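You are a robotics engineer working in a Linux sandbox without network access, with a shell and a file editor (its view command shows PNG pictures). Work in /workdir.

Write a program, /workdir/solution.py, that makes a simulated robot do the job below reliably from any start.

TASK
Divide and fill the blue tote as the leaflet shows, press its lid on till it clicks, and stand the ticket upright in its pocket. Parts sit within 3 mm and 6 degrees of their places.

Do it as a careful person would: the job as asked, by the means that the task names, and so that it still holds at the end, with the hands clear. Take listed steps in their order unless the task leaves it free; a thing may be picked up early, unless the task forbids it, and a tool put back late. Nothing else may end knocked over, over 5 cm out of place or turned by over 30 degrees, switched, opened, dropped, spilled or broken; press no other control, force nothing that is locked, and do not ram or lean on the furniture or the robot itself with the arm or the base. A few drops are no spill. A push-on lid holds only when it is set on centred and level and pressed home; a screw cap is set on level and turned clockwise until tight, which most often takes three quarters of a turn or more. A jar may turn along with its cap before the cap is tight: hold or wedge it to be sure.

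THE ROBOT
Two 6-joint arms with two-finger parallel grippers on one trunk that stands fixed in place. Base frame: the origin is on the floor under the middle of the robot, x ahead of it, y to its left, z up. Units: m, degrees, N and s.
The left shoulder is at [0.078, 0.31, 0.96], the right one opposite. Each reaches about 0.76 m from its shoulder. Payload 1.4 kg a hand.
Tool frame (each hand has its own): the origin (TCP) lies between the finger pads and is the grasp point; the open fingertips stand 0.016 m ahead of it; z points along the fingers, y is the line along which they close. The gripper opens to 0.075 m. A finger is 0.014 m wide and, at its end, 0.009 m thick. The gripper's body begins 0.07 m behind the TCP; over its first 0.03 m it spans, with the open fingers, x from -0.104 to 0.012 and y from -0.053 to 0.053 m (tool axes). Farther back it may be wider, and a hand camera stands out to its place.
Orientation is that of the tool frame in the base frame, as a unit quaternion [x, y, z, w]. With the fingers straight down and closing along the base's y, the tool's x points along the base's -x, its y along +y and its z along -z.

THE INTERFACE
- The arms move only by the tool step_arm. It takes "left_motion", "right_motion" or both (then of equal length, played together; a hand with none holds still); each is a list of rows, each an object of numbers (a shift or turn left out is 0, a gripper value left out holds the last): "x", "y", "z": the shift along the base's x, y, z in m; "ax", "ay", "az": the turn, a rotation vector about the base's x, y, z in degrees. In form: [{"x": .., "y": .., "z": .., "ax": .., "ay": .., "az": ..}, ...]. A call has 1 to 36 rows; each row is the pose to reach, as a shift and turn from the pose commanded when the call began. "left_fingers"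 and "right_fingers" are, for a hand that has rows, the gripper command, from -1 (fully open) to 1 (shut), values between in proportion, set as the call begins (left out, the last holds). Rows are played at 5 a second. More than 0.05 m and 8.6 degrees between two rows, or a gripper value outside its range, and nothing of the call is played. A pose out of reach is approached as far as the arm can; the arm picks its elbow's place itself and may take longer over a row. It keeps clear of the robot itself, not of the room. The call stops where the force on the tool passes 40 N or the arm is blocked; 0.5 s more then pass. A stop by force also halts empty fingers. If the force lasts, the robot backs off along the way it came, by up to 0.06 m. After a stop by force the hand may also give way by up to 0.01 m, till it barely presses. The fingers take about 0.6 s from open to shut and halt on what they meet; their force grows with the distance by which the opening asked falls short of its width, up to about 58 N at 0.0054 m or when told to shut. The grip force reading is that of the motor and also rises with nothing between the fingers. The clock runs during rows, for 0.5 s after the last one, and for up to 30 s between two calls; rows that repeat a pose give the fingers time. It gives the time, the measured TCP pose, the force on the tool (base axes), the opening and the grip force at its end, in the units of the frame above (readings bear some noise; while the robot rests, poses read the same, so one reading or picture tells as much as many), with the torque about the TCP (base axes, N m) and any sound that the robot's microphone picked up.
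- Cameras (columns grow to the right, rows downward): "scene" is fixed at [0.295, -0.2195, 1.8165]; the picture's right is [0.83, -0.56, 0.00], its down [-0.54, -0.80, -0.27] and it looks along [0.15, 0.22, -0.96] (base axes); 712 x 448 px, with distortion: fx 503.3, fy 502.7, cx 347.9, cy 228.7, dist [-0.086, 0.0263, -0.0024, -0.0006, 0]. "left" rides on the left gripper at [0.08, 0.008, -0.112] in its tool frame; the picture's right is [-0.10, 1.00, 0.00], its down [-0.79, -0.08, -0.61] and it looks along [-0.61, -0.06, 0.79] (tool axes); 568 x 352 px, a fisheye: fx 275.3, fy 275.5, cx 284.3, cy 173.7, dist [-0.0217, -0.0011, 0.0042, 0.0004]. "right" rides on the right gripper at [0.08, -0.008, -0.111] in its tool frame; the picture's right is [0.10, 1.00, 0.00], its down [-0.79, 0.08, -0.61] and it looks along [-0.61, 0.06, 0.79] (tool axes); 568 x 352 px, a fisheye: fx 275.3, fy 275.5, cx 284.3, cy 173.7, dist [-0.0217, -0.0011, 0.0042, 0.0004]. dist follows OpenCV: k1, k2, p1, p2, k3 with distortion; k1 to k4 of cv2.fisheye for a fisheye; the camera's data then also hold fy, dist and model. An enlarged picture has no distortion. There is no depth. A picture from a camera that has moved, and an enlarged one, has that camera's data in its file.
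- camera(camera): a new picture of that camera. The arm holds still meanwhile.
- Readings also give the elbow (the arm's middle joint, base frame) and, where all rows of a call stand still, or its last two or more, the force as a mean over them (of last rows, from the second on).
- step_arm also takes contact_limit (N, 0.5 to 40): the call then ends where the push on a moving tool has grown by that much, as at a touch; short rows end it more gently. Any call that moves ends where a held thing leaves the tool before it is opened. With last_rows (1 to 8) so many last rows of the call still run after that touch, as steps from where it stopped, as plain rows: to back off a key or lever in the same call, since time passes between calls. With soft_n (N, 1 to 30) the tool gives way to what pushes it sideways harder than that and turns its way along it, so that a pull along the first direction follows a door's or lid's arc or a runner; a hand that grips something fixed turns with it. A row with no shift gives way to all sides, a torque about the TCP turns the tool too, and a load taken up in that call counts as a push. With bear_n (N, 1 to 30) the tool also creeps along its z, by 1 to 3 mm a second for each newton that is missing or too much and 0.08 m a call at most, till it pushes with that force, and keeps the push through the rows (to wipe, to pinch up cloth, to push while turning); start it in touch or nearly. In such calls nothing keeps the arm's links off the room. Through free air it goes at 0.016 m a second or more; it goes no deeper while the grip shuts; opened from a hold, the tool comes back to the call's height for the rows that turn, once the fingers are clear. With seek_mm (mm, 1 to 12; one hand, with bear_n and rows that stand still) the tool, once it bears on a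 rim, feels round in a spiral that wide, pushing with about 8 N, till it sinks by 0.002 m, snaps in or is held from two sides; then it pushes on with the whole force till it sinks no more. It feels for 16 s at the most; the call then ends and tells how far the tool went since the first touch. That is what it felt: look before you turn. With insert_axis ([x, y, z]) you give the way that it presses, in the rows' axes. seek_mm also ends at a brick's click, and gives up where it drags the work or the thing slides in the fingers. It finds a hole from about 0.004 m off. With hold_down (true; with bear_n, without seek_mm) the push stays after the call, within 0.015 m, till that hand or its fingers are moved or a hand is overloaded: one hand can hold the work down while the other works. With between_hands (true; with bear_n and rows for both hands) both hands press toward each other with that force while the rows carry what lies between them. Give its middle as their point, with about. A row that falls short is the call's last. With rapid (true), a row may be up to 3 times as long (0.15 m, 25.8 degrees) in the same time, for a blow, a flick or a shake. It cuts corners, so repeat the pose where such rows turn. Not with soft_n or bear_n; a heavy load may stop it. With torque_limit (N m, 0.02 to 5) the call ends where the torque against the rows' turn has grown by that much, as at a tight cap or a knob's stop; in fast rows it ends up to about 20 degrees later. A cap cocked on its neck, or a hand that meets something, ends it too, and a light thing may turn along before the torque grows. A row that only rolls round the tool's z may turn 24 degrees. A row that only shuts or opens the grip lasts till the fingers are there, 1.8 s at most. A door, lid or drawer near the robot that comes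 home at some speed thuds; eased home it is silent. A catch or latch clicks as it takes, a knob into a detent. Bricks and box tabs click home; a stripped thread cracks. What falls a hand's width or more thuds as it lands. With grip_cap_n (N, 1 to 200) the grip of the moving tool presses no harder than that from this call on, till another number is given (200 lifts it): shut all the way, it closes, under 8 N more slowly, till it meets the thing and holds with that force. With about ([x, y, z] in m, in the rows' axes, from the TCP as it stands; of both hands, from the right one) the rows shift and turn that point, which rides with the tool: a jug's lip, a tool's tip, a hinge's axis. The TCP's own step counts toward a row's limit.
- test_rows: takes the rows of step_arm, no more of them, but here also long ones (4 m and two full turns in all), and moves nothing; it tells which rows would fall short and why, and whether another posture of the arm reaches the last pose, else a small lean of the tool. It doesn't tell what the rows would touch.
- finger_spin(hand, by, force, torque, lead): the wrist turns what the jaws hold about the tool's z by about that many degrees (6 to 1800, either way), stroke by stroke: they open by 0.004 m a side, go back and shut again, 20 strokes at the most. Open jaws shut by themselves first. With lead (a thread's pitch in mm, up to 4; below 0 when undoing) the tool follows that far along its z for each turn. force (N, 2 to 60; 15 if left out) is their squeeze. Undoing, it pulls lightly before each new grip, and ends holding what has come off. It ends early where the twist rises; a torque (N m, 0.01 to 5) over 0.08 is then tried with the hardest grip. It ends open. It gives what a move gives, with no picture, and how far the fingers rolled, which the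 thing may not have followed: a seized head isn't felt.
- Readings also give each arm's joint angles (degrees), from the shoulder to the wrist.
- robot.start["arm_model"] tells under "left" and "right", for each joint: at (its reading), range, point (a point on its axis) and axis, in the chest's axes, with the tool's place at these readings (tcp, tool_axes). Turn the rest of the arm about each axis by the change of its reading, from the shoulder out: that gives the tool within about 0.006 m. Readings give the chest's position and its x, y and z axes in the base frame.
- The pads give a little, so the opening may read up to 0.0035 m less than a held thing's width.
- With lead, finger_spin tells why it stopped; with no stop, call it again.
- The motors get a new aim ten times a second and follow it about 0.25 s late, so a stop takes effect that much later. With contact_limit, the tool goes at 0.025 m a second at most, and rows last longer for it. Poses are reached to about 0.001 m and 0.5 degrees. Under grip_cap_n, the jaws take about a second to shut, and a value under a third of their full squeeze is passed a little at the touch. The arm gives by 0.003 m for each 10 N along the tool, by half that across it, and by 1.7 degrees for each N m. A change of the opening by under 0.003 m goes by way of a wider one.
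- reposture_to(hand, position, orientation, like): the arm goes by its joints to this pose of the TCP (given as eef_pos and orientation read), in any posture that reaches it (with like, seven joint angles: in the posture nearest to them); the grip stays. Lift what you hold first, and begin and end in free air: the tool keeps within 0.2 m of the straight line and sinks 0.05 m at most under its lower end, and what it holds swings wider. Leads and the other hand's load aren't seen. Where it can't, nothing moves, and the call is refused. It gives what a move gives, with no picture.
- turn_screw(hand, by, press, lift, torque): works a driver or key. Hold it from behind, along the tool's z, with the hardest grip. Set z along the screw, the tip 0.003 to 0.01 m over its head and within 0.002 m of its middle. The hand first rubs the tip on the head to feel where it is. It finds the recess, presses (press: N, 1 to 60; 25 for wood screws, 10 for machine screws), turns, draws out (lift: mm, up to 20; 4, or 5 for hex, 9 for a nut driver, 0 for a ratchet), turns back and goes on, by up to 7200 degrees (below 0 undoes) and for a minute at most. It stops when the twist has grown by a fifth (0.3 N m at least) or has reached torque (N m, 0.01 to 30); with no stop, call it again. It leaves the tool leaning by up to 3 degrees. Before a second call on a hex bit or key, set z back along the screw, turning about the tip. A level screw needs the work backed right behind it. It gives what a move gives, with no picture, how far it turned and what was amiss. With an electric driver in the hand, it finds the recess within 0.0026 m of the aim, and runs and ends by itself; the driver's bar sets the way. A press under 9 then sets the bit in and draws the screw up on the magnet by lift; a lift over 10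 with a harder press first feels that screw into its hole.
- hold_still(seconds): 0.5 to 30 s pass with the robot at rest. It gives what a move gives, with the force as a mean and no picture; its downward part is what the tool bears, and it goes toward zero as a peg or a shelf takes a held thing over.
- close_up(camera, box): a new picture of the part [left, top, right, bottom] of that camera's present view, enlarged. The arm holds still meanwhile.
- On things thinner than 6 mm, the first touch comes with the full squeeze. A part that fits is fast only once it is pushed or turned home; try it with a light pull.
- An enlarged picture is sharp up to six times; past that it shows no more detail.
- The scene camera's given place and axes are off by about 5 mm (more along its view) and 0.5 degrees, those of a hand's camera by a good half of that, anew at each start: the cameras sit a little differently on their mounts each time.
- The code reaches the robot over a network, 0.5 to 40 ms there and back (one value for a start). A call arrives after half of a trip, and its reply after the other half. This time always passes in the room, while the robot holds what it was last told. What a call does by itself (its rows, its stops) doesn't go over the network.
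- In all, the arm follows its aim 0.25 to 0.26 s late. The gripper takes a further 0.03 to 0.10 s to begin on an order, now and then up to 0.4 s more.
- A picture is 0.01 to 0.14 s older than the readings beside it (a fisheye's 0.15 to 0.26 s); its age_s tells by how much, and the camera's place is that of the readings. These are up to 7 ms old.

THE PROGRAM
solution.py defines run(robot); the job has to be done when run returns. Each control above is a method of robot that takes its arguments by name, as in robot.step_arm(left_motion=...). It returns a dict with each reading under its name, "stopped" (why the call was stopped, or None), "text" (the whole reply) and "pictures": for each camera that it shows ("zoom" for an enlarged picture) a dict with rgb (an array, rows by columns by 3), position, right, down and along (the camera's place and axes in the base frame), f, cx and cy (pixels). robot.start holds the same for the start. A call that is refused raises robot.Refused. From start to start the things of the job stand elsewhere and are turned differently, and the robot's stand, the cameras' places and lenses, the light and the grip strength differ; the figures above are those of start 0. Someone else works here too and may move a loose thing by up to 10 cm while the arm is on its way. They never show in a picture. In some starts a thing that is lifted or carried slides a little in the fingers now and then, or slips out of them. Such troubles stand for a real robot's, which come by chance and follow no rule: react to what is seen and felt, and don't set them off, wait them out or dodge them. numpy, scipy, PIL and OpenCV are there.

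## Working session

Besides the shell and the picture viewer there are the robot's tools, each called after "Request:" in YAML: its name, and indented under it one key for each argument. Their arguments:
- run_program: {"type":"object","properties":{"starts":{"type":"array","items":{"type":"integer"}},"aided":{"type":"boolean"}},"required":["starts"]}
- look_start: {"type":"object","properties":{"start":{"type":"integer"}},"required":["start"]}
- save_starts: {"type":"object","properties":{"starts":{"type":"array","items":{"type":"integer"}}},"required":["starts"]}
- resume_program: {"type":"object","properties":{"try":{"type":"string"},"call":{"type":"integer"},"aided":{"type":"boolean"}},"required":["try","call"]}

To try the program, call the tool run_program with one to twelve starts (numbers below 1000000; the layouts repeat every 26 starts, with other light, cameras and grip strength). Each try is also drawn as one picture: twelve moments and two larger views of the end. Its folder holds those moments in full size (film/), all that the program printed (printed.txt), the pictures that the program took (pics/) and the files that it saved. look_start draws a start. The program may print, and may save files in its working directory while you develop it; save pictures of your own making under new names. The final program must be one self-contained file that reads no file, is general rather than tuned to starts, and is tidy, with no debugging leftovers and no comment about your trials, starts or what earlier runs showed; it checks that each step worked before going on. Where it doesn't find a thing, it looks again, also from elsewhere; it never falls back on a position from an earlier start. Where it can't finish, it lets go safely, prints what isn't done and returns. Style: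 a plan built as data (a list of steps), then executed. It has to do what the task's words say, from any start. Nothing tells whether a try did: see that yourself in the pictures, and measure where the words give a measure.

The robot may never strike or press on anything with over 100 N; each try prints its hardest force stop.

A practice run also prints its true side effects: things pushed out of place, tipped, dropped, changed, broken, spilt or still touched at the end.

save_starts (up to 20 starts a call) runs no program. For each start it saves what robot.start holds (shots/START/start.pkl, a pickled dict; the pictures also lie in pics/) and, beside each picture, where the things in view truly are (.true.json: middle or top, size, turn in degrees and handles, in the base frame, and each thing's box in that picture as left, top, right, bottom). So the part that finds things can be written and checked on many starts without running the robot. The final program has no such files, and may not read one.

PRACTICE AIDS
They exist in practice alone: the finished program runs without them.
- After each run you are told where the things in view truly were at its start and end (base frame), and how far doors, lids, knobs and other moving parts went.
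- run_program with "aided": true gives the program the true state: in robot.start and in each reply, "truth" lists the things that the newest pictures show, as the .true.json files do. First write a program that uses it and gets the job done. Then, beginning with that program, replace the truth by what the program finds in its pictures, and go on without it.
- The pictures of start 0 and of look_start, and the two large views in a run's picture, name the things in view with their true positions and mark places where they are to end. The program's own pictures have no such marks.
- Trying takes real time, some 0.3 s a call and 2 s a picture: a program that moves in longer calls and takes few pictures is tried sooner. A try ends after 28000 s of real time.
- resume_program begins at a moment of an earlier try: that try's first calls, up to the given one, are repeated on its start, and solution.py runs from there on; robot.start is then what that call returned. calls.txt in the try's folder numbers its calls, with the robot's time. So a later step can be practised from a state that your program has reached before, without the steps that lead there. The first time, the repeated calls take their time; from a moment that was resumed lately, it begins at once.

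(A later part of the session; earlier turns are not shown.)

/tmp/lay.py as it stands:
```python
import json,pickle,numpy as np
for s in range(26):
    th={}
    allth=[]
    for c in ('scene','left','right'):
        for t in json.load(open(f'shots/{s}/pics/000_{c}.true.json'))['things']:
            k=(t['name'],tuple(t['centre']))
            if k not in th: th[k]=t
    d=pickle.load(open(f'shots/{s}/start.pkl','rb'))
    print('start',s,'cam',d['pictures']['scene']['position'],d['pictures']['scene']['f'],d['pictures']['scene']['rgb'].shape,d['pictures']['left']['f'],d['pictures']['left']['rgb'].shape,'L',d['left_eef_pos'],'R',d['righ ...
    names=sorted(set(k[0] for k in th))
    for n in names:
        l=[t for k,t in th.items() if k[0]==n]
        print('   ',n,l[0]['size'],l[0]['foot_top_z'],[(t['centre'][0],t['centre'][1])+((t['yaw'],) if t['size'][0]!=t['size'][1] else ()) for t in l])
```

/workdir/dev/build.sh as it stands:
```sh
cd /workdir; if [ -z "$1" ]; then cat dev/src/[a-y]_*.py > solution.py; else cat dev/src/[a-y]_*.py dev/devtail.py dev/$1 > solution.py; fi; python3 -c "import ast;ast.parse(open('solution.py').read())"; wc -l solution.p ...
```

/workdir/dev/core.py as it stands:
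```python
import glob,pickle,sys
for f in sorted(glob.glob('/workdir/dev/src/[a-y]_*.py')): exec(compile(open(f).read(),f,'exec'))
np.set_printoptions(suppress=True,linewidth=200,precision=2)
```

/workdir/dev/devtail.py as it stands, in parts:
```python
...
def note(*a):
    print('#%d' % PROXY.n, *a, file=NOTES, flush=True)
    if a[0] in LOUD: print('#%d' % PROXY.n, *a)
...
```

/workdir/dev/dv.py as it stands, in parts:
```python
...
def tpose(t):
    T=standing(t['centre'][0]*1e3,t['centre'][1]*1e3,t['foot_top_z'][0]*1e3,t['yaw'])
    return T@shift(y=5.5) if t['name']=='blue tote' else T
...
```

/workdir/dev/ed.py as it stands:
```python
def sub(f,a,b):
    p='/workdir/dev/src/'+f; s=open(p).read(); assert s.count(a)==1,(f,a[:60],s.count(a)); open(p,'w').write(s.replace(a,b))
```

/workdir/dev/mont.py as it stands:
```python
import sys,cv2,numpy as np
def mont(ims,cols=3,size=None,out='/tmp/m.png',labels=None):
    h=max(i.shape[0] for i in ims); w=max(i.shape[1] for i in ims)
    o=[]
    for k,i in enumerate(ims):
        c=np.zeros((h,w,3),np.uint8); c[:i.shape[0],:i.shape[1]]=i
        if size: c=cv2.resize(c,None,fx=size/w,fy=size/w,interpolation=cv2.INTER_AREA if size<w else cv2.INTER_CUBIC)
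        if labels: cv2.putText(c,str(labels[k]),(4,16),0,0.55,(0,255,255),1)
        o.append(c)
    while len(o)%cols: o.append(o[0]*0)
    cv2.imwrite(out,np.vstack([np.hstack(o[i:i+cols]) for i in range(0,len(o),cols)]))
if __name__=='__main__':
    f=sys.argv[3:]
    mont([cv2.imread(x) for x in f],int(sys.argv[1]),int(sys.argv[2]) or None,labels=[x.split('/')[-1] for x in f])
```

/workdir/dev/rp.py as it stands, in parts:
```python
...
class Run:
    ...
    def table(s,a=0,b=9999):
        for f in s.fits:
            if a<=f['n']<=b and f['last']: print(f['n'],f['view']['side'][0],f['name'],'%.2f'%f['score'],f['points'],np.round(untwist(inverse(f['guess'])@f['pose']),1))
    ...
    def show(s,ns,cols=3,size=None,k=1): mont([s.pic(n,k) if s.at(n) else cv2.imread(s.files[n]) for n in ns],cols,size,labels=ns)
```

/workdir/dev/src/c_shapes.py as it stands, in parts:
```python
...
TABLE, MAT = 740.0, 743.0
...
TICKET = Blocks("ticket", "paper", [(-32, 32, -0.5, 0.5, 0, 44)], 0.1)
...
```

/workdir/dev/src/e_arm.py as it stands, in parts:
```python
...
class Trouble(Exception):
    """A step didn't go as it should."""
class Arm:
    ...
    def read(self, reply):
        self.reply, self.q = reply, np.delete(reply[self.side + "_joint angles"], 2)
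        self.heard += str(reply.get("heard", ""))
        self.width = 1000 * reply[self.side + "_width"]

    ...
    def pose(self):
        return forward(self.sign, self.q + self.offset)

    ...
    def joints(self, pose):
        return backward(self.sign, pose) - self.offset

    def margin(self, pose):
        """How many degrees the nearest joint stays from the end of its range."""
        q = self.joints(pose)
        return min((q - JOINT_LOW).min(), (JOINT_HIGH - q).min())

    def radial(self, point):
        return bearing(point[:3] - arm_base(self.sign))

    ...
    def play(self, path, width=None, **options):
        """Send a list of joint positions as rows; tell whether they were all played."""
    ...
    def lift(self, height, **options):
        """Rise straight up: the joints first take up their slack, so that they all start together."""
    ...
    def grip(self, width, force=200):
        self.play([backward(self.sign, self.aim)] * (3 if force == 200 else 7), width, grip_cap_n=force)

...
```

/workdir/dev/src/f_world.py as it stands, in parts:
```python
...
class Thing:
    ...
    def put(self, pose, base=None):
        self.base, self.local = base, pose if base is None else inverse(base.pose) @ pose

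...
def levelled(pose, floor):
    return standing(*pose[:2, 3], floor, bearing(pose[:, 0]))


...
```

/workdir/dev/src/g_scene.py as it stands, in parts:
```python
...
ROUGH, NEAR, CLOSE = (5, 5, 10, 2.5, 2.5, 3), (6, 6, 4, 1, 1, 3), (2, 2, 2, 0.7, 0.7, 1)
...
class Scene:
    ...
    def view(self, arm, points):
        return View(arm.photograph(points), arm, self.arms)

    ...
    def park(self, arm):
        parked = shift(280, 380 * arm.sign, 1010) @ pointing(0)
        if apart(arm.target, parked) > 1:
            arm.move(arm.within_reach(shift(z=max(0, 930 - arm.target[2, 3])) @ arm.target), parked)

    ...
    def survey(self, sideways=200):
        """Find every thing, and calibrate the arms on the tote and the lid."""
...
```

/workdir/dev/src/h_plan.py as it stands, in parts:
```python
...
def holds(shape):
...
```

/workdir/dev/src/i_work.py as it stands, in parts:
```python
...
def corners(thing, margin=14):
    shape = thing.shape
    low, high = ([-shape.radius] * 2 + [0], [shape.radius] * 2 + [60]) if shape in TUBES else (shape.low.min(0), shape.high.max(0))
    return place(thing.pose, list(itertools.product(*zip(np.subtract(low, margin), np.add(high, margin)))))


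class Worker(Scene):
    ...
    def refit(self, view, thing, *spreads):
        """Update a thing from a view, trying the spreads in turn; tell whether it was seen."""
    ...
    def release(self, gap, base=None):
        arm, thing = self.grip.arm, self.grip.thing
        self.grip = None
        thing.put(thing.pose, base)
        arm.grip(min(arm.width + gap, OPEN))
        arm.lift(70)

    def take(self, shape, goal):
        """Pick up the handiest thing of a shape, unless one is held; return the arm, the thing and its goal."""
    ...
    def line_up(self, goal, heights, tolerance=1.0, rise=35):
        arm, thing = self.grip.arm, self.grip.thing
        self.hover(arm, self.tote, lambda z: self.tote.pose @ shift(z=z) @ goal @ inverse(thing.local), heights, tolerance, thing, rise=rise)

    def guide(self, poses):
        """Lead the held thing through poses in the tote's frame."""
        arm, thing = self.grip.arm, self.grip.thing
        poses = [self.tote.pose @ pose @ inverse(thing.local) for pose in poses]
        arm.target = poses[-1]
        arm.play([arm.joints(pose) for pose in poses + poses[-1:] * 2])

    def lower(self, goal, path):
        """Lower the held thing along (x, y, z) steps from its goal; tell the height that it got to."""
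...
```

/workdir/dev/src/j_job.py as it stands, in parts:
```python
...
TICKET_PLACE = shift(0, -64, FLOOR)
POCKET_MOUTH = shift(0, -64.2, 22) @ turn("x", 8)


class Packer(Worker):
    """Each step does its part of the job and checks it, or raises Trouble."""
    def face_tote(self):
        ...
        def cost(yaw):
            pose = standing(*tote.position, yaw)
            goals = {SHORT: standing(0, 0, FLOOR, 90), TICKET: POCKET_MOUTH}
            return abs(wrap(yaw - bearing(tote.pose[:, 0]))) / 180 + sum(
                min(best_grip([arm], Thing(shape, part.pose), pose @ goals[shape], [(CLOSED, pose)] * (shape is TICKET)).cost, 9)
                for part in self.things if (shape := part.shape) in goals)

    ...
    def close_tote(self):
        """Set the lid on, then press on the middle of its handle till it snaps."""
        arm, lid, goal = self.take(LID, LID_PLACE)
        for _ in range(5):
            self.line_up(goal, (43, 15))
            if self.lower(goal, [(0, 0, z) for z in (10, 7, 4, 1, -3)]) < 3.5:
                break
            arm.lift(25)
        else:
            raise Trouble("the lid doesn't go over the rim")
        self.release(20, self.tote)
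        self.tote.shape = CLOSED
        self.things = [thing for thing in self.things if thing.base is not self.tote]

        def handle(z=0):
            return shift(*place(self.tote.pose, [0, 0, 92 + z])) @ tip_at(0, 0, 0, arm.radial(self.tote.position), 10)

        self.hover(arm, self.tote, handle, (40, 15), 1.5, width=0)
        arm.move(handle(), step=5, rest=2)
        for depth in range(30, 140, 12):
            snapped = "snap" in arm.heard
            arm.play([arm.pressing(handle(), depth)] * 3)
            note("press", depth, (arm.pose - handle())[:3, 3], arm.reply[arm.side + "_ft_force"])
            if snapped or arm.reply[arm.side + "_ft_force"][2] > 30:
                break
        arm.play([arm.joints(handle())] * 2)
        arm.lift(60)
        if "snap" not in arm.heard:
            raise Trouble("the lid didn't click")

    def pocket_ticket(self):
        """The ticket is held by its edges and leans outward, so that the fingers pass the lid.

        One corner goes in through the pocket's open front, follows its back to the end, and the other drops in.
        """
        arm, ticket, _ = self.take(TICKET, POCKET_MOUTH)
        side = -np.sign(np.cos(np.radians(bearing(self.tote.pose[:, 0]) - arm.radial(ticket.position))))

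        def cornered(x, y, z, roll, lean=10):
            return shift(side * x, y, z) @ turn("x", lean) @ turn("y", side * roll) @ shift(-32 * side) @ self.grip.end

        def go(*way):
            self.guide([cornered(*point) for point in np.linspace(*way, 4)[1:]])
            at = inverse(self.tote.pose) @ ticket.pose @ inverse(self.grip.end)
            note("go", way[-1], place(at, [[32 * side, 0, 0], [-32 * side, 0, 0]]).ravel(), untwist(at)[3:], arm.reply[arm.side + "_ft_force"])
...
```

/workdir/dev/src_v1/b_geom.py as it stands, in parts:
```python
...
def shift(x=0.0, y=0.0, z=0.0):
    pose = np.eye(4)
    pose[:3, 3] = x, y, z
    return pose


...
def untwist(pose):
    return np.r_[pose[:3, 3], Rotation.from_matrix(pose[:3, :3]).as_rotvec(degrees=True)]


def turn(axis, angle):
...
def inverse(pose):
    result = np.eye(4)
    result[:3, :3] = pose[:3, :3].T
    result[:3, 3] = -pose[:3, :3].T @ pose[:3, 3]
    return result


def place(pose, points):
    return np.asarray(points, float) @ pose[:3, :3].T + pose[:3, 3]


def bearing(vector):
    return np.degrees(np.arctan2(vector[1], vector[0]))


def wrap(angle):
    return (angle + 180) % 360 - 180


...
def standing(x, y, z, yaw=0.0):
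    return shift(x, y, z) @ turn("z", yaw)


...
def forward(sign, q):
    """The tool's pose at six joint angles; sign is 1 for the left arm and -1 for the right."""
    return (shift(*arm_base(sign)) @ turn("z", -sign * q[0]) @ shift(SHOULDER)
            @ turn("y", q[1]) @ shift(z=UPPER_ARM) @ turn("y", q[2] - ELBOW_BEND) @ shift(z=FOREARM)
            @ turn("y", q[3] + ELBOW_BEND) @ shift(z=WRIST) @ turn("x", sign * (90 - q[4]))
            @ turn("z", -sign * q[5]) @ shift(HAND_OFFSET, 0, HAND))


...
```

```bash
cd /workdir/dev; cat > e1.py <<'E'
from ed import sub
sub('i_work.py','''    def guide(self, poses):
        """Lead the held thing through poses in the tote's frame."""''','''    def guide(self, poses, swing=0.0):
        """Lead the held thing through poses in the tote's frame, the first joint pulling `swing` degrees aside."""''')
sub('i_work.py','''        arm.play([arm.joints(pose) for pose in poses + poses[-1:] * 2])

    def lower''','''        arm.play([arm.joints(pose) + [swing, 0, 0, 0, 0, 0] for pose in poses + poses[-1:] * 2])

    def lower''')
s=open('src/j_job.py').read()
i=s.index('        side = -np.sign(np.cos('); j=s.index('        self.release(20, self.tote)\n        ticket.put')
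s=s[:i]+'''        side = -np.sign(np.cos(np.radians(bearing(self.tote.pose[:, 0]) - arm.radial(self.tote.position))))

        def cornered(x, z, roll, lean=10, yaw=2, y=-67):
            return (standing(side * x, y, z, -side * yaw) @ turn("x", lean) @ turn("y", side * roll)
                    @ shift(-32 * side) @ self.grip.end)

        def bottom():
            return place(inverse(self.tote.pose) @ ticket.pose, [[32, 0, 0], [-32, 0, 0]])

        def lead(start, end, swing):
            self.guide([cornered(*point) for point in np.linspace(start, end, 4)[1:]], side * arm.sign * swing)
            note("go", end, bottom().ravel(), untwist(inverse(self.tote.pose) @ ticket.pose @ inverse(self.grip.end))[3:], arm.reply[arm.side + "_ft_force"])

        for _ in range(4):
            self.line_up(cornered(20, 29, 10), (50, 0), 1.5, 55)
            note("go", untwist(ticket.local))
            lead((20, 29, 10), (20, 16.5, 10), 0)
            lead((20, 16.5, 10), (20, 16.5, 10), 1.7)
            lead((20, 16.5, 10), (39, 13, 4), 1.5)
            for x in 42, 45, 48:
                if bottom()[:, 2].max() > 20:
                    lead((x - 3, 13, 4), (x, 13, 4), 1.5)
            lead((39, 13, 4, 10, 2), (35, 9, 0, 7, 0), 1.0)
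            seen = self.refit(self.view(arm, corners(self.tote)), self.tote, NEAR)
            note("go", seen, bottom().ravel())
            if bottom()[:, 2].max() < 17 and bottom()[:, 1].mean() > -66:
                break
            arm.lift(30)
        else:
            raise Trouble("the ticket doesn't go into the pocket")
'''+s[j:]
open('src/j_job.py','w').write(s)
E
python3 e1.py; cat > x13.py <<'E'
LOUD=('TROUBLE','PLACED','go','TAKE','FOUND','RELAY')
def main(robot):
    w=Packer(robot); w.survey()
    for f in (w.face_tote,w.ready_lid,w.close_tote,w.pocket_ticket):
        try: f()
        except Trouble as t:
            note('TROUBLE',t)
            if w.grip: 
                if 'left the tool' not in str(t): return
                w.release(20); w.lid.put(levelled(w.lid.pose,TABLE))
            f()
    w.park(w.left); w.park(w.right)
E
sh build.sh x13.py; python3 - <<'E'
from core import *
# sign of the swing: tote x along radial -> side=-1, inward (+y) is counter-clockwise
q=np.array([0,50,70,55,90,0.]); print(forward(1,q)[:3,3],forward(1,q+[-1*1*1.7,0,0,0,0,0])[:3,3])
E
```

```text
1297 solution.py
[500.9  300.   816.18] [500.7  313.08 816.18]
```

Request:
run_program:
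  starts: [14,3]
  aided: true

```text
start 14: the program ran to its end; ended at 263 s after 140 calls; force stops 0; side effects: pt ticket is still touched; picture: runs/025_start14/film.png
truly, at the start (base frame, m): blue tote middle [0.372, -0.007, 0.765], turned 89.0 degrees; long divider middle [0.372, 0.239, 0.765], turned -87.0 degrees; short divider middle [0.448, 0.243, 0.765], turned -87.0 degrees; long divider middle [0.41, 0.241, 0.765], turned -87.0 degrees; short divider middle [0.486, 0.245, 0.765], turned -87.0 degrees; blacked spacer tube middle [0.311, 0.14, 0.77], turned -178.0 degrees; blacked spacer tube middle [0.364, -0.26, 0.77], turned 132.0 degrees; blacked spacer tube middle [0.569, -0.312, 0.77], turned 119.0 degrees; grooved chrome ferrule middle [0.657, -0.237, 0.77], turned -59.0 degrees; grooved chrome ferrule middle [0.305, -0.162, 0.77], turned 143.0 degrees; grooved chrome ferrule middle [0.438, -0.3, 0.77], turned 68.0 degrees; anodised grip sleeve middle [0.481, -0.363, 0.77], turned -178.0 degrees; anodised grip sleeve middle [0.537, -0.14, 0.77], turned 5.0 degrees; anodised grip sleeve middle [0.366, -0.17, 0.77], turned 155.0 degrees; batch ticket middle [0.334, 0.238, 0.768], turned -87.0 degrees; tote lid middle [0.544, -0.01, 0.767], turned -90.0 degrees
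truly, at the end (base frame, m): blue tote middle [0.368, -0.004, 0.765], turned 120.0 degrees; long divider middle [0.372, 0.239, 0.765], turned -87.0 degrees; short divider middle [0.448, 0.243, 0.765], turned -87.0 degrees; long divider middle [0.41, 0.241, 0.765], turned -87.0 degrees; short divider middle [0.486, 0.245, 0.765], turned -87.0 degrees; blacked spacer tube middle [0.311, 0.14, 0.77], turned -178.0 degrees; blacked spacer tube middle [0.364, -0.26, 0.77], turned 132.0 degrees; blacked spacer tube middle [0.569, -0.312, 0.77], turned 119.0 degrees; grooved chrome ferrule middle [0.657, -0.237, 0.77], turned -59.0 degrees; grooved chrome ferrule middle [0.305, -0.162, 0.77], turned 143.0 degrees; grooved chrome ferrule middle [0.438, -0.3, 0.77], turned 68.0 degrees; anodised grip sleeve middle [0.481, -0.363, 0.77], turned -178.0 degrees; anodised grip sleeve middle [0.537, -0.14, 0.77], turned 5.0 degrees; anodised grip sleeve middle [0.366, -0.17, 0.77], turned 155.0 degrees; batch ticket middle [0.419, 0.027, 0.798], turned -60.0 degrees; tote lid middle [0.364, -0.007, 0.809], turned -60.0 degrees
-2.7, 3.7]
#93 go (35, 9, 0, 7, 0) [-39.4 -60.3  20.2  24.5 -61.2  17.7] [ 7.6  2.3 -0.9] [-4.1, 3.3, 3.6]
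#94 go True [-40.  -62.2  22.   23.9 -62.8  19.3]
#103 go [   1.5   -0.6   45.3  127.2 -127.2   -0.9]
#104 go (20, 16.5, 10) [-43.  -66.5  23.5  20.  -66.7  12.5] [10.   9.9 -1. ] [3.4, -0.3, 3.6]
#105 go (20, 16.5, 10) [-43.9 -64.   23.5  19.1 -64.6  12.4] [10.   9.9 -1.3] [1.8, 4.1, 5.5]
#106 go (39, 13, 4) [-41.1 -61.7  22.   22.5 -63.7  14.5] [ 8.9  6.5 -2.4] [-1.0, 0.7, 4.2]
#107 go (42, 13, 4) [-41.2 -61.3  21.7  22.3 -63.4  14.1] [ 8.9  6.7 -2.4] [4.3, -0.9, 6.0]
#108 go (45, 13, 4) [-41.3 -61.   22.1  22.1 -63.1  14. ] [ 8.8  7.1 -2.4] [5.6, -1.5, 5.8]
#109 go (48, 13, 4) [-40.1 -60.8  21.6  23.4 -62.9  13.2] [ 8.7  7.4 -2.4] [4.7, -1.5, 5.1]
#110 go (35, 9, 0, 7, 0) [-41.4 -61.7  20.3  22.5 -62.4  16.6] [ 7.   3.3 -0.8] [-3.9, 4.1, 5.3]
#111 go True [-41.9 -62.1  21.7  21.9 -62.7  17.8]
#116 go [   1.5   -0.6   45.3  127.3 -127.2   -0.8]
#117 go (20, 16.5, 10) [-43.3 -66.6  26.7  19.7 -66.8  15.7] [10.   9.9 -1.1] [0.3, 0.9, 2.3]
#118 go (20, 16.5, 10) [-45.7 -59.4  23.7  17.4 -61.   13.2] [ 9.4  9.3 -2.1] [0.2, 1.0, 0.3]
#119 go (39, 13, 4) [-42.1 -59.1  22.   21.4 -61.3  14.4] [ 9.1  6.6 -2.5] [-3.1, 1.7, 2.5]
#120 go (42, 13, 4) [-42.  -59.1  22.   21.5 -61.3  14.4] [ 9.1  6.6 -2.6] [4.1, -1.7, 3.0]
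#121 go (45, 13, 4) [-41.7 -60.2  22.5  21.7 -62.4  14.5] [ 8.8  7.  -2.5] [6.4, -2.9, 3.1]
#122 go (48, 13, 4) [-40.7 -60.6  21.9  22.7 -62.7  13.6] [ 8.6  7.3 -2.5] [4.9, -2.0, 3.1]
#123 go (35, 9, 0, 7, 0) [-40.8 -59.7  20.5  23.2 -60.7  17.8] [ 7.1  2.4 -1.1] [-3.5, 3.3, 3.4]
#124 go True [-41.  -62.1  21.6  22.9 -62.5  18.5]
#131 go [   1.5   -0.6   45.3  127.2 -127.2   -0.8]
#132 go (20, 16.5, 10) [-43.5 -67.6  28.1  19.6 -67.6  17.2] [ 9.9  9.8 -0.8] [-1.5, 0.5, 1.2]
#133 go (20, 16.5, 10) [-47.4 -59.2  26.4  15.7 -60.7  15.5] [ 9.5  9.7 -2.2] [-0.3, 1.7, 1.0]
#134 go (39, 13, 4) [-40.8 -59.6  21.9  22.7 -61.8  14.6] [ 9.1  6.4 -2.4] [-4.2, 2.1, 1.7]
#135 go (42, 13, 4) [-40.8 -59.6  21.9  22.8 -61.9  14.6] [ 9.1  6.4 -2.5] [3.1, -1.1, 2.5]
#136 go (45, 13, 4) [-40.2 -60.2  21.8  23.3 -62.4  14.3] [ 8.9  6.6 -2.5] [3.4, -1.8, 3.7]
#137 go (48, 13, 4) [-39.8 -60.9  22.1  23.7 -63.1  14.2] [ 8.8  6.9 -2.5] [5.1, -2.6, 3.7]
#138 go (35, 9, 0, 7, 0) [-40.4 -60.1  20.5  23.5 -61.1  17.9] [ 7.5  2.3 -1.1] [-0.9, 0.2, 5.6]
#139 go True [-40.8 -62.1  21.5  23.1 -62.7  18.6]
#140 TROUBLE the ticket doesn't go into the pocket
calls 140 time 262.8

start 3: the program ran to its end; ended at 271 s after 144 calls; force stops 0; side effects: pt ticket is still touched; picture: runs/025_start3/film.png
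truly, at the start (base frame, m): blue tote middle [0.38, 0.044, 0.765], turned -92.0 degrees; long divider middle [0.393, 0.262, 0.765], turned -73.0 degrees; short divider middle [0.466, 0.284, 0.765], turned -73.0 degrees; long divider middle [0.429, 0.273, 0.765], turned -73.0 degrees; short divider middle [0.502, 0.295, 0.765], turned -73.0 degrees; blacked spacer tube middle [0.268, 0.073, 0.77], turned -153.0 degrees; blacked spacer tube middle [0.315, -0.099, 0.77], turned 11.0 degrees; blacked spacer tube middle [0.366, -0.234, 0.77], turned 95.0 degrees; grooved chrome ferrule middle [0.333, -0.337, 0.77], turned 104.0 degrees; grooved chrome ferrule middle [0.316, -0.196, 0.77], turned -109.0 degrees; grooved chrome ferrule middle [0.521, 0.148, 0.77], turned -131.0 degrees; anodised grip sleeve middle [0.558, -0.295, 0.77], turned 42.0 degrees; anodised grip sleeve middle [0.558, -0.088, 0.77], turned 24.0 degrees; anodised grip sleeve middle [0.429, -0.189, 0.77], turned 79.0 degrees; batch ticket middle [0.356, 0.251, 0.768], turned -73.0 degrees; tote lid middle [0.551, 0.032, 0.767], turned -88.0 degrees
truly, at the end (base frame, m): blue tote middle [0.38, 0.041, 0.765], turned -51.0 degrees; long divider middle [0.393, 0.262, 0.765], turned -73.0 degrees; short divider middle [0.466, 0.284, 0.765], turned -73.0 degrees; long divider middle [0.429, 0.273, 0.765], turned -73.0 degrees; short divider middle [0.502, 0.295, 0.765], turned -73.0 degrees; blacked spacer tube middle [0.268, 0.073, 0.77], turned -153.0 degrees; blacked spacer tube middle [0.315, -0.099, 0.77], turned 11.0 degrees; blacked spacer tube middle [0.366, -0.234, 0.77], turned 95.0 degrees; grooved chrome ferrule middle [0.333, -0.337, 0.77], turned 104.0 degrees; grooved chrome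 ferrule middle [0.316, -0.196, 0.77], turned -109.0 degrees; grooved chrome ferrule middle [0.521, 0.148, 0.77], turned -131.0 degrees; anodised grip sleeve middle [0.558, -0.295, 0.77], turned 42.0 degrees; anodised grip sleeve middle [0.558, -0.088, 0.77], turned 24.0 degrees; anodised grip sleeve middle [0.429, -0.189, 0.77], turned 79.0 degrees; batch ticket middle [0.33, 0.002, 0.799], turned 129.0 degrees; tote lid middle [0.384, 0.044, 0.808], turned -51.0 degrees
9]
#101 go (35, 9, 0, 7, 0) [-27.1 -60.9  20.6  36.8 -59.7  23.6] [ 8.6 -2.6  1.3] [-4.2, 1.7, 6.0]
#102 go True [-26.4 -62.9  20.1  37.5 -62.1  23.1]
#107 go [   3.1   -2.6   45.4  127.1 -126.8   -0.6]
#108 go (20, 16.5, 10) [-19.1 -66.7  16.8  43.9 -66.3  27.8] [10.3 -9.9  1.2] [0.9, 0.6, 0.5]
#109 go (20, 16.5, 10) [-19.9 -60.2  15.1  43.2 -58.7  26.2] [10.3 -9.8  2.2] [-0.5, -0.9, 0.4]
#110 go (39, 13, 4) [-26.3 -59.9  14.7  37.1 -58.1  22.6] [10.5 -6.9  2.3] [-2.3, 1.1, 2.4]
#111 go (42, 13, 4) [-26.  -59.9  15.4  37.5 -58.1  23.3] [10.5 -7.   2.3] [0.0, -1.0, 1.6]
#112 go (45, 13, 4) [-25.6 -59.9  15.2  37.8 -58.1  23.4] [10.5 -7.2  2.3] [1.1, -3.5, 3.4]
#113 go (48, 13, 4) [-26.2 -59.9  14.6  37.2 -58.1  23.3] [10.4 -7.7  2.3] [1.9, -3.5, 3.0]
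#114 go (35, 9, 0, 7, 0) [-27.9 -60.9  19.8  36.  -59.9  22.6] [ 8.7 -2.4  1.1] [-4.9, 2.2, 5.3]
#115 go True [-26.5 -62.9  20.1  37.5 -62.2  22.8]
#122 go [   3.    -2.5   45.5  127.  -126.8   -0.5]
#123 go (20, 16.5, 10) [-19.4 -67.7  16.5  43.6 -67.3  27.4] [10.3 -9.7  1.3] [0.4, -0.3, 1.8]
#124 go (20, 16.5, 10) [-19.9 -61.   16.1  43.1 -59.3  26.9] [10.2 -9.6  2.4] [-1.5, -2.0, 0.9]
#125 go (39, 13, 4) [-27.5 -60.8  15.4  36.  -58.9  23. ] [10.4 -6.6  2.3] [-1.9, 1.6, 2.0]
#126 go (42, 13, 4) [-27.1 -61.2  15.3  36.4 -59.3  23. ] [10.3 -6.7  2.3] [-0.6, 0.3, 2.1]
#127 go (45, 13, 4) [-27.6 -60.2  14.8  35.9 -58.2  22.7] [10.4 -6.9  2.4] [-0.1, -4.4, 2.9]
#128 go (48, 13, 4) [-27.2 -60.2  14.8  36.2 -58.2  23.1] [10.3 -7.3  2.5] [0.9, -4.5, 2.6]
#129 go (35, 9, 0, 7, 0) [-27.9 -61.2  20.   36.1 -60.1  22.6] [ 8.5 -2.3  1.2] [-4.3, 1.4, 6.5]
#130 go True [-26.5 -62.9  20.   37.5 -62.2  22.7]
#135 go [   3.    -2.5   45.5  127.1 -126.8   -0.5]
#136 go (20, 16.5, 10) [-19.  -66.9  16.7  44.  -66.3  27.8] [10.1 -9.9  1.4] [-0.3, 0.2, 1.0]
#137 go (20, 16.5, 10) [-20.  -61.1  14.5  43.1 -59.6  25.3] [10.3 -9.6  2.3] [-0.8, 0.6, 1.5]
#138 go (39, 13, 4) [-23.7 -60.7  15.3  39.7 -58.8  23.4] [10.4 -7.1  2.4] [-2.0, 1.0, 3.5]
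#139 go (42, 13, 4) [-23.8 -60.3  15.2  39.6 -58.3  23.3] [10.4 -7.1  2.5] [-1.0, -1.7, 3.7]
#140 go (45, 13, 4) [-23.8 -60.3  15.3  39.6 -58.3  23.6] [10.3 -7.3  2.5] [0.8, -3.6, 3.5]
#141 go (48, 13, 4) [-24.4 -60.2  14.7  38.9 -58.3  23.6] [10.3 -7.8  2.4] [1.4, -3.0, 2.0]
#142 go (35, 9, 0, 7, 0) [-24.7 -60.6  20.7  39.3 -59.5  23.6] [ 8.7 -2.5  1.2] [-3.7, 1.8, 5.0]
#143 go True [-24.  -62.8  20.   39.9 -62.2  22.8]
#144 TROUBLE the ticket doesn't go into the pocket
calls 144 time 271.2
```

```bash
cd /workdir/dev; cat lay.py | head -20; cat > a5.py <<'E'
from dv import *
import json
class A(Arm):
    def __init__(s,sign): s.sign=sign; s.offset=np.zeros(6); s.side='left' if sign>0 else 'right'
arm=A(1); hold=holds(TICKET)[0]
for L in range(26):
    T=[t for t in json.load(open(f'../shots/{L}/pics/000_scene.true.json'))['things'] if t['name']=='blue tote'] or [t for c in ('left','right') for t in json.load(open(f'../shots/{L}/pics/000_{c}.true.json'))['things'] if t['name']=='blue tote']
    P=tpose(T[0]); rad=arm.radial(P[:,3]); out=[]
    for rho in (-15,165,0,180,15,195):
        tote=standing(*P[:3,3],rad+rho); far=np.sign(np.cos(np.radians(rho))); row=[]
        for side,roll in ((-far,5),(far,5)):
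            m=[]
            for x,z in ((22,29),(22,84),(34,16)):
                pose=tote@standing(side*x,-66,z)@turn('x',8)@turn('y',side*roll)@shift(-32*side)@turn('z',180)@hold.pose
                m.append(arm.margin(pose))
            row.append('%3d/%3d'%(min(m[0],m[2]),m[1]))
        out.append(' '.join(row))
    print('%2d r=%d'%(L,np.hypot(*(P[:2,3]-[60,300]))),'yaw-rad %4d'%wrap(bearing(P[:,0])-rad),' | '.join(out))
E
python3 a5.py
```

```text
import json,numpy as np
def layout(s):
    th={}
    for c in ('scene','left','right'):
        for t in json.load(open(f'/workdir/shots/{s%26}/pics/000_{c}.true.json'))['things']: th[(t['name'],tuple(t['centre']))]=t
    out={}
    for (n,c),t in th.items(): out.setdefault(n,[]).append(t)
    return out
 0 r=489 yaw-rad   53  29/ 25  17/  7 | -11/-11 -11/-11 |  23/ 12 -11/-11 |  23/ 12 -11/-11 | -11/-11 -11/-11 |  29/ 25  17/  7
 1 r=306 yaw-rad   14  19/ 24  30/ 30 |  39/ 32  33/ 22 |  29/ 32  38/ 26 |  29/ 32  38/ 26 |  39/ 32  33/ 22 |  19/ 24  30/ 30
 2 r=388 yaw-rad   33  33/ 33  34/ 24 |  33/ 23  21/ 10 |  41/ 31  28/ 18 |  41/ 31  28/ 18 |  33/ 23  21/ 10 |  33/ 33  34/ 24
 3 r=414 yaw-rad  -53  32/ 32  32/ 21 |  29/ 19  14/  4 |  38/ 28  24/ 14 |  38/ 28  24/ 14 |  29/ 19  14/  4 |  32/ 32  32/ 21
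 4 r=395 yaw-rad  149  33/ 33  34/ 24 |  32/ 22  19/  9 |  40/ 30  27/ 17 |  40/ 30  27/ 17 |  32/ 22  19/  9 |  33/ 33  34/ 24
 5 r=405 yaw-rad  -66  32/ 32  33/ 22 |  31/ 21  17/  7 |  39/ 29  25/ 15 |  39/ 29  25/ 15 |  31/ 21  17/  7 |  32/ 32  33/ 22
 6 r=395 yaw-rad  127  33/ 33  34/ 24 |  32/ 22  19/  9 |  40/ 30  27/ 17 |  40/ 30  27/ 17 |  32/ 22  19/  9 |  33/ 33  34/ 24
 7 r=356 yaw-rad  -14  30/ 33  36/ 27 |  38/ 28  26/ 16 |  41/ 34  32/ 22 |  41/ 34  32/ 22 |  38/ 28  26/ 16 |  30/ 33  36/ 27
 8 r=301 yaw-rad  -44  18/ 24  29/ 29 |  38/ 33  33/ 23 |  28/ 31  38/ 27 |  28/ 31  38/ 27 |  38/ 33  33/ 23 |  18/ 24  29/ 29
 9 r=386 yaw-rad   78  33/ 33  34/ 25 |  34/ 24  21/ 11 |  42/ 31  28/ 18 |  42/ 31  28/ 18 |  34/ 24  21/ 11 |  33/ 33  34/ 25
10 r=471 yaw-rad  -63  29/ 28  21/ 12 |   9/-11 -11/-11 |  28/ 17   6/ -3 |  28/ 17   6/ -3 |   9/-11 -11/-11 |  29/ 28  21/ 12
11 r=307 yaw-rad  -52  19/ 25  30/ 30 |  39/ 32  33/ 22 |  29/ 32  37/ 26 |  29/ 32  37/ 26 |  39/ 32  33/ 22 |  19/ 25  30/ 30
12 r=356 yaw-rad -131  30/ 33  36/ 27 |  38/ 28  26/ 16 |  41/ 34  32/ 22 |  41/ 34  32/ 22 |  38/ 28  26/ 16 |  30/ 33  36/ 27
13 r=391 yaw-rad   45  33/ 33  34/ 25 |  34/ 24  20/ 10 |  42/ 31  28/ 18 |  42/ 31  28/ 18 |  34/ 24  20/ 10 |  33/ 33  34/ 25
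14 r=433 yaw-rad  134  31/ 31  29/ 19 |  25/ 14   7/ -3 |  35/ 25  19/ 10 |  35/ 25  19/ 10 |  25/ 14   7/ -3 |  31/ 31  29/ 19
15 r=393 yaw-rad   56  33/ 33  34/ 24 |  33/ 23  19/  9 |  41/ 30  27/ 17 |  41/ 30  27/ 17 |  33/ 23  19/  9 |  33/ 33  34/ 24
16 r=373 yaw-rad   96  34/ 34  35/ 26 |  36/ 25  23/ 13 |  43/ 32  30/ 20 |  43/ 32  30/ 20 |  36/ 25  23/ 13 |  34/ 34  35/ 26
17 r=433 yaw-rad -145  31/ 31  29/ 19 |  25/ 15   7/ -3 |  35/ 25  19/ 10 |  35/ 25  19/ 10 |  25/ 15   7/ -3 |  31/ 31  29/ 19
18 r=369 yaw-rad  -60  33/ 34  35/ 26 |  36/ 26  24/ 14 |  44/ 33  30/ 20 |  44/ 33  30/ 20 |  36/ 26  24/ 14 |  33/ 34  35/ 26
19 r=454 yaw-rad  167  30/ 30  25/ 15 |  19/  8 -11/-12 |  31/ 21  14/  4 |  31/ 21  14/  4 |  19/  8 -11/-12 |  30/ 30  25/ 15
20 r=344 yaw-rad  147  27/ 31  37/ 28 |  39/ 29  28/ 18 |  38/ 35  34/ 23 |  38/ 35  34/ 23 |  39/ 29  28/ 18 |  27/ 31  37/ 28
21 r=417 yaw-rad  -48  32/ 32  31/ 21 |  28/ 18  13/  3 |  37/ 27  23/ 13 |  37/ 27  23/ 13 |  28/ 18  13/  3 |  32/ 32  31/ 21
22 r=440 yaw-rad   86  31/ 31  28/ 18 |  23/ 13   3/ -9 |  34/ 24  18/  8 |  34/ 24  18/  8 |  23/ 13   3/ -9 |  31/ 31  28/ 18
23 r=449 yaw-rad  -77  30/ 30  26/ 16 |  21/ 10 -11/-12 |  32/ 22  15/  5 |  32/ 22  15/  5 |  21/ 10 -11/-12 |  30/ 30  26/ 16
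24 r=344 yaw-rad   36  27/ 31  37/ 28 |  39/ 29  28/ 18 |  38/ 35  34/ 23 |  38/ 35  34/ 23 |  39/ 29  28/ 18 |  27/ 31  37/ 28
25 r=419 yaw-rad  103  32/ 32  31/ 21 |  28/ 18  12/  2 |  37/ 27  22/ 13 |  37/ 27  22/ 13 |  28/ 18  12/  2 |  32/ 32  31/ 21
```

```bash
cd /workdir/dev; cat > e1.py <<'E'
from ed import sub
s=open('src/j_job.py').read()
i=s.index('    def pocket_ticket'); j=s.index('        self.release(20, self.tote)\n        ticket.put')
s=s[:i]+'''    def far_end(self, tote):
        """1 if the pocket's +x end is the one farther from the left shoulder, else -1."""
        return np.sign(np.cos(np.radians(bearing(tote[:, 0]) - self.left.radial(tote[:, 3]))))

    def pocket_ticket(self):
        """The ticket is held by its edges and leans outward, so that the fingers pass the lid.

        One corner goes in through the pocket's open front and follows its back to the end, till the other drops in.
        """
        end = self.far_end(self.tote.pose)
        arm, ticket, _ = self.take(TICKET, cornered(end, 28, 20))

        def bottom():
            return place(inverse(self.tote.pose) @ ticket.pose, [[32, 0, 0], [-32, 0, 0]])

        def lead(start, goal, swing):
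            self.guide([cornered(end, *point) @ self.grip.end for point in np.linspace(start, goal, 4)[1:]], -end * arm.sign * swing)
            note("go", goal, bottom().ravel(), untwist(inverse(self.tote.pose) @ ticket.pose @ inverse(self.grip.end))[3:], arm.reply[arm.side + "_ft_force"])

        for _ in range(4):
            self.line_up(cornered(end, 22, 30) @ self.grip.end, (50, 0), 1.5, 55)
            note("go", untwist(ticket.local))
            lead((22, 30), (22, 17), 0)
            lead((22, 17), (22, 17), 1.7)
            for x in 35, 38, 41, 44:
                lead((x - 9, 16), (x, 15), 1.5)
                if bottom()[:, 2].max() < 20.5:
                    break
            lead((35, 15, 8), (34, 8, 6.5), 1.0)
            seen = self.refit(self.view(arm, corners(self.tote)), self.tote, NEAR)
            note("go", seen, bottom().ravel())
            if bottom()[:, 2].max() < 18.5 and bottom()[:, 1].mean() > -66:
                break
            arm.lift(30)
        else:
            raise Trouble("the ticket doesn't go into the pocket")
'''+s[j:]
s=s.replace('''POCKET_MOUTH = shift(0, -64.2, 22) @ turn("x", 8)
''','''

def cornered(end, x, z, lean=8):
    """The ticket at its pocket, with the lower corner at that end down at `x` and `z`."""
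    return standing(end * x, -66.5, z, -1.3 * end) @ turn("x", lean) @ turn("y", 4.5 * end) @ shift(-32 * end)
''').replace('TICKET: POCKET_MOUTH}','TICKET: cornered(self.far_end(pose), 28, 40)}')
open('src/j_job.py','w').write(s)
E
python3 e1.py; sh build.sh x13.py
```

```text
1301 solution.py
```

Request:
run_program:
  starts: [14,3]
  aided: true

```text
start 14: the program ran to its end; ended at 236 s after 114 calls; force stops 0; side effects: none; picture: runs/026_start14/film.png
truly, at the start (base frame, m): blue tote middle [0.372, -0.007, 0.765], turned 89.0 degrees; long divider middle [0.372, 0.239, 0.765], turned -87.0 degrees; short divider middle [0.448, 0.243, 0.765], turned -87.0 degrees; long divider middle [0.41, 0.241, 0.765], turned -87.0 degrees; short divider middle [0.486, 0.245, 0.765], turned -87.0 degrees; blacked spacer tube middle [0.311, 0.14, 0.77], turned -178.0 degrees; blacked spacer tube middle [0.364, -0.26, 0.77], turned 132.0 degrees; blacked spacer tube middle [0.569, -0.312, 0.77], turned 119.0 degrees; grooved chrome ferrule middle [0.657, -0.237, 0.77], turned -59.0 degrees; grooved chrome ferrule middle [0.305, -0.162, 0.77], turned 143.0 degrees; grooved chrome ferrule middle [0.438, -0.3, 0.77], turned 68.0 degrees; anodised grip sleeve middle [0.481, -0.363, 0.77], turned -178.0 degrees; anodised grip sleeve middle [0.537, -0.14, 0.77], turned 5.0 degrees; anodised grip sleeve middle [0.366, -0.17, 0.77], turned 155.0 degrees; batch ticket middle [0.334, 0.238, 0.768], turned -87.0 degrees; tote lid middle [0.544, -0.01, 0.767], turned -90.0 degrees
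truly, at the end (base frame, m): blue tote middle [0.363, -0.005, 0.765], turned -57.0 degrees; long divider middle [0.372, 0.239, 0.765], turned -87.0 degrees; short divider middle [0.448, 0.243, 0.765], turned -87.0 degrees; long divider middle [0.41, 0.241, 0.765], turned -87.0 degrees; short divider middle [0.486, 0.245, 0.765], turned -87.0 degrees; blacked spacer tube middle [0.311, 0.14, 0.77], turned -178.0 degrees; blacked spacer tube middle [0.364, -0.26, 0.77], turned 132.0 degrees; blacked spacer tube middle [0.569, -0.312, 0.77], turned 119.0 degrees; grooved chrome ferrule middle [0.657, -0.237, 0.77], turned -59.0 degrees; grooved chrome ferrule middle [0.305, -0.162, 0.77], turned 143.0 degrees; grooved chrome ferrule middle [0.438, -0.3, 0.77], turned 68.0 degrees; anodised grip sleeve middle [0.481, -0.363, 0.77], turned -178.0 degrees; anodised grip sleeve middle [0.537, -0.14, 0.77], turned 5.0 degrees; anodised grip sleeve middle [0.366, -0.17, 0.77], turned 155.0 degrees; batch ticket middle [0.313, -0.038, 0.769], turned 123.0 degrees; tote lid middle [0.367, -0.003, 0.808], turned -57.0 degrees
#47 TAKE lid right 28 2.5
  #82 None ['heard: snap']
#85 TAKE ticket left 0 4.1
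#102 go [   2.3   -0.9   45.3 -126.5  126.5   -1. ]
#103 go (22, 17) [-41.1 -66.6  23.5  22.7 -67.2  18.8] [ 8.1  4.2 -0.9] [0.3, -0.3, 1.0]
#104 go (22, 17) [-42.1 -60.2  22.4  21.7 -59.9  17.6] [8.  4.3 0. ] [-1.4, 0.9, 0.9]
#105 go (35, 15) [-40.2 -60.4  22.5  23.4 -60.   15.5] [ 8.2  6.3 -0.1] [-4.0, 3.4, 2.8]
#106 go (38, 15) [-37.5 -60.   21.9  26.  -59.5  14.6] [ 8.2  6.6 -0. ] [-4.4, 2.9, 1.8]
#107 go (41, 15) [-35.9 -60.2  21.7  27.6 -59.7  14.1] [ 8.2  6.8 -0. ] [-3.9, 3.9, 1.7]
#108 go (44, 15) [-32.3 -60.6  21.6  31.2 -60.1  14.1] [ 8.2  6.7 -0. ] [-3.7, 4.3, 1.9]
#109 go (34, 8, 6.5) [-31.2 -60.3  16.   32.6 -59.8  10.6] [7.9 4.9 0.1] [-0.6, -3.7, 2.6]
#110 go True [-31.6 -62.5  16.4  32.1 -62.4  11. ]
calls 114 time 235.8

start 3: the program ran to its end; ended at 209 s after 99 calls; force stops 0; side effects: none; picture: runs/026_start3/film.png
truly, at the start (base frame, m): blue tote middle [0.38, 0.044, 0.765], turned -92.0 degrees; long divider middle [0.393, 0.262, 0.765], turned -73.0 degrees; short divider middle [0.466, 0.284, 0.765], turned -73.0 degrees; long divider middle [0.429, 0.273, 0.765], turned -73.0 degrees; short divider middle [0.502, 0.295, 0.765], turned -73.0 degrees; blacked spacer tube middle [0.268, 0.073, 0.77], turned -153.0 degrees; blacked spacer tube middle [0.315, -0.099, 0.77], turned 11.0 degrees; blacked spacer tube middle [0.366, -0.234, 0.77], turned 95.0 degrees; grooved chrome ferrule middle [0.333, -0.337, 0.77], turned 104.0 degrees; grooved chrome ferrule middle [0.316, -0.196, 0.77], turned -109.0 degrees; grooved chrome ferrule middle [0.521, 0.148, 0.77], turned -131.0 degrees; anodised grip sleeve middle [0.558, -0.295, 0.77], turned 42.0 degrees; anodised grip sleeve middle [0.558, -0.088, 0.77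], turned 24.0 degrees; anodised grip sleeve middle [0.429, -0.189, 0.77], turned 79.0 degrees; batch ticket middle [0.356, 0.251, 0.768], turned -73.0 degrees; tote lid middle [0.551, 0.032, 0.767], turned -88.0 degrees
truly, at the end (base frame, m): blue tote middle [0.383, 0.046, 0.765], turned -50.0 degrees; long divider middle [0.393, 0.262, 0.765], turned -73.0 degrees; short divider middle [0.466, 0.284, 0.765], turned -73.0 degrees; long divider middle [0.429, 0.273, 0.765], turned -73.0 degrees; short divider middle [0.502, 0.295, 0.765], turned -73.0 degrees; blacked spacer tube middle [0.268, 0.073, 0.77], turned -153.0 degrees; blacked spacer tube middle [0.315, -0.099, 0.77], turned 11.0 degrees; blacked spacer tube middle [0.366, -0.234, 0.77], turned 95.0 degrees; grooved chrome ferrule middle [0.333, -0.337, 0.77], turned 104.0 degrees; grooved chrome ferrule middle [0.316, -0.196, 0.77], turned -109.0 degrees; grooved chrome ferrule middle [0.521, 0.148, 0.77], turned -131.0 degrees; anodised grip sleeve middle [0.558, -0.295, 0.77], turned 42.0 degrees; anodised grip sleeve middle [0.558, -0.088, 0.77], turned 24.0 degrees; anodised grip sleeve middle [0.429, -0.189, 0.77], turned 79.0 degrees; batch ticket middle [0.338, 0.007, 0.769], turned 130.0 degrees; tote lid middle [0.387, 0.05, 0.809], turned -50.0 degrees
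#46 TAKE lid right 34 2.7
  #63 None ['heard: snap']
#72 TAKE ticket left 0 4.1
#87 go [   2.3   -0.6   44.5  127.2 -127.3   -0.7]
#88 go (22, 17) [-41.1 -65.5  22.8  22.7 -66.   17.9] [ 8.1  4.3 -0.7] [-0.8, 1.1, 1.1]
#89 go (22, 17) [-40.9 -60.4  21.9  22.9 -60.   17.1] [7.7 4.3 0.1] [-1.6, -2.2, 2.7]
#90 go (35, 15) [-38.5 -61.   22.   25.2 -60.4  15.2] [7.7 6.  0.1] [-3.5, 1.1, 2.1]
#91 go (38, 15) [-35.5 -61.2  22.2  28.2 -60.6  15.6] [7.7 5.9 0.1] [-4.1, 2.5, 1.5]
#92 go (41, 15) [-33.1 -61.4  21.6  30.6 -60.8  14.9] [7.7 6.  0.1] [-4.2, 2.7, 1.3]
#93 go (44, 15) [-29.9 -61.6  20.5  33.8 -61.   13.8] [7.7 6.  0.1] [-4.8, 3.6, 0.6]
#94 go (34, 8, 6.5) [-30.6 -61.1  13.7  33.2 -60.6   8.3] [7.3 4.8 0.2] [0.5, -3.0, 0.9]
#95 go True [-32.  -62.8  13.6  31.7 -62.7   7.7]
calls 99 time 208.9
```

```bash
cd /workdir/dev; ls ../runs/026_start14/film ../runs/026_start14/pics | tail -22; grep -E "^#(8[5-9]|9[0-9]|10[0-2]) (hover|width|down)" ../runs/026_start14/notes.txt; python3 - <<'E'
from rp import *
r=Run('026_start14'); r.table(85,200); r.show([94,96,102,110],2)
E
```

```text
086_zoom.json
086_zoom.png
089_zoom.json
089_zoom.png
095_zoom.json
095_zoom.png
097_zoom.json
097_zoom.png
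109_zoom.json
109_zoom.png
111_zoom.json
111_zoom.png
113_zoom.json
113_zoom.png
120_zoom.json
120_zoom.png
123_zoom.json
123_zoom.png
125_zoom.json
125_zoom.png
134_zoom.json
134_zoom.png
#88 hover rack [-2.2 -2.   1.5  0.1 -0.7 -0.1]
#90 hover rack [-0.5  3.5 -1.2 -0.  -0.1 -0.3]
#92 hover rack [-0.6  0.5 -0.4  0.2 -0.1  0.2]
#93 down [-0.2  0.5 -0.3  0.1 -0.   0.1]
#94 width 62.6
#98 hover tote [-0.7 -2.8  0.   1.5  1.  -0. ]
#100 hover tote [-1.3 -2.4 -3.3 -0.7 -0.1  0.2]
#102 hover tote [ 0.9 -0.1  0.6 -0.1  0.1  0.1]
88 l rack 0.64 629 [-1.  -2.6 -0.9 -0.5  0.2  0.1]
90 l rack 0.59 620 [ 2.   0.5  0.3  0.1 -0.  -0.2]
92 l rack 0.57 614 [ 0.  -0.5 -0.4 -0.1 -0.  -0. ]
98 l ticket 1.00 76 [ 0.9 -0.8 -0.9  1.1 -0.2  0. ]
98 l closed tote 0.81 273 [-0.7 -2.2 -1.   0.2 -0.1 -0.1]
100 l ticket 1.00 25 [ 0.   0.5  1.3 -0.4  0.  -0. ]
100 l ticket 1.00 25 [-0.   0.3  1.8 -0.2  0.1 -0. ]
100 l closed tote 0.84 283 [ 0.  -2.4  0.6 -0.9 -0.3 -0.1]
102 l ticket 0.93 27 [-0.   0.5  1.3 -0.4  0.  -0. ]
102 l ticket 0.96 26 [-0.   0.3  1.7 -0.2 -0.   0. ]
102 l closed tote 0.85 278 [ 0.7  0.4  0.5 -0.1 -0.2  0.1]
110 l closed tote 0.80 248 [ 0.1  2.4 -0.4 -0.   0.   0.4]Traceback (most recent call last):
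  File "<stdin>", line 2, in <module>
  File "/workdir/dev/rp.py", line 26, in show
    def show(s,ns,cols=3,size=None,k=1): mont([s.pic(n,k) if s.at(n) else cv2.imread(s.files[n]) for n in ns],cols,size,labels=ns)
                                                                                     ~~~~~~~^^^
KeyError: 94
```

```bash
cd /workdir/dev; python3 - <<'E'
from rp import *
r=Run('026_start14'); r.show([92,98,102,110],2)
E
```

```text
(no output)
```

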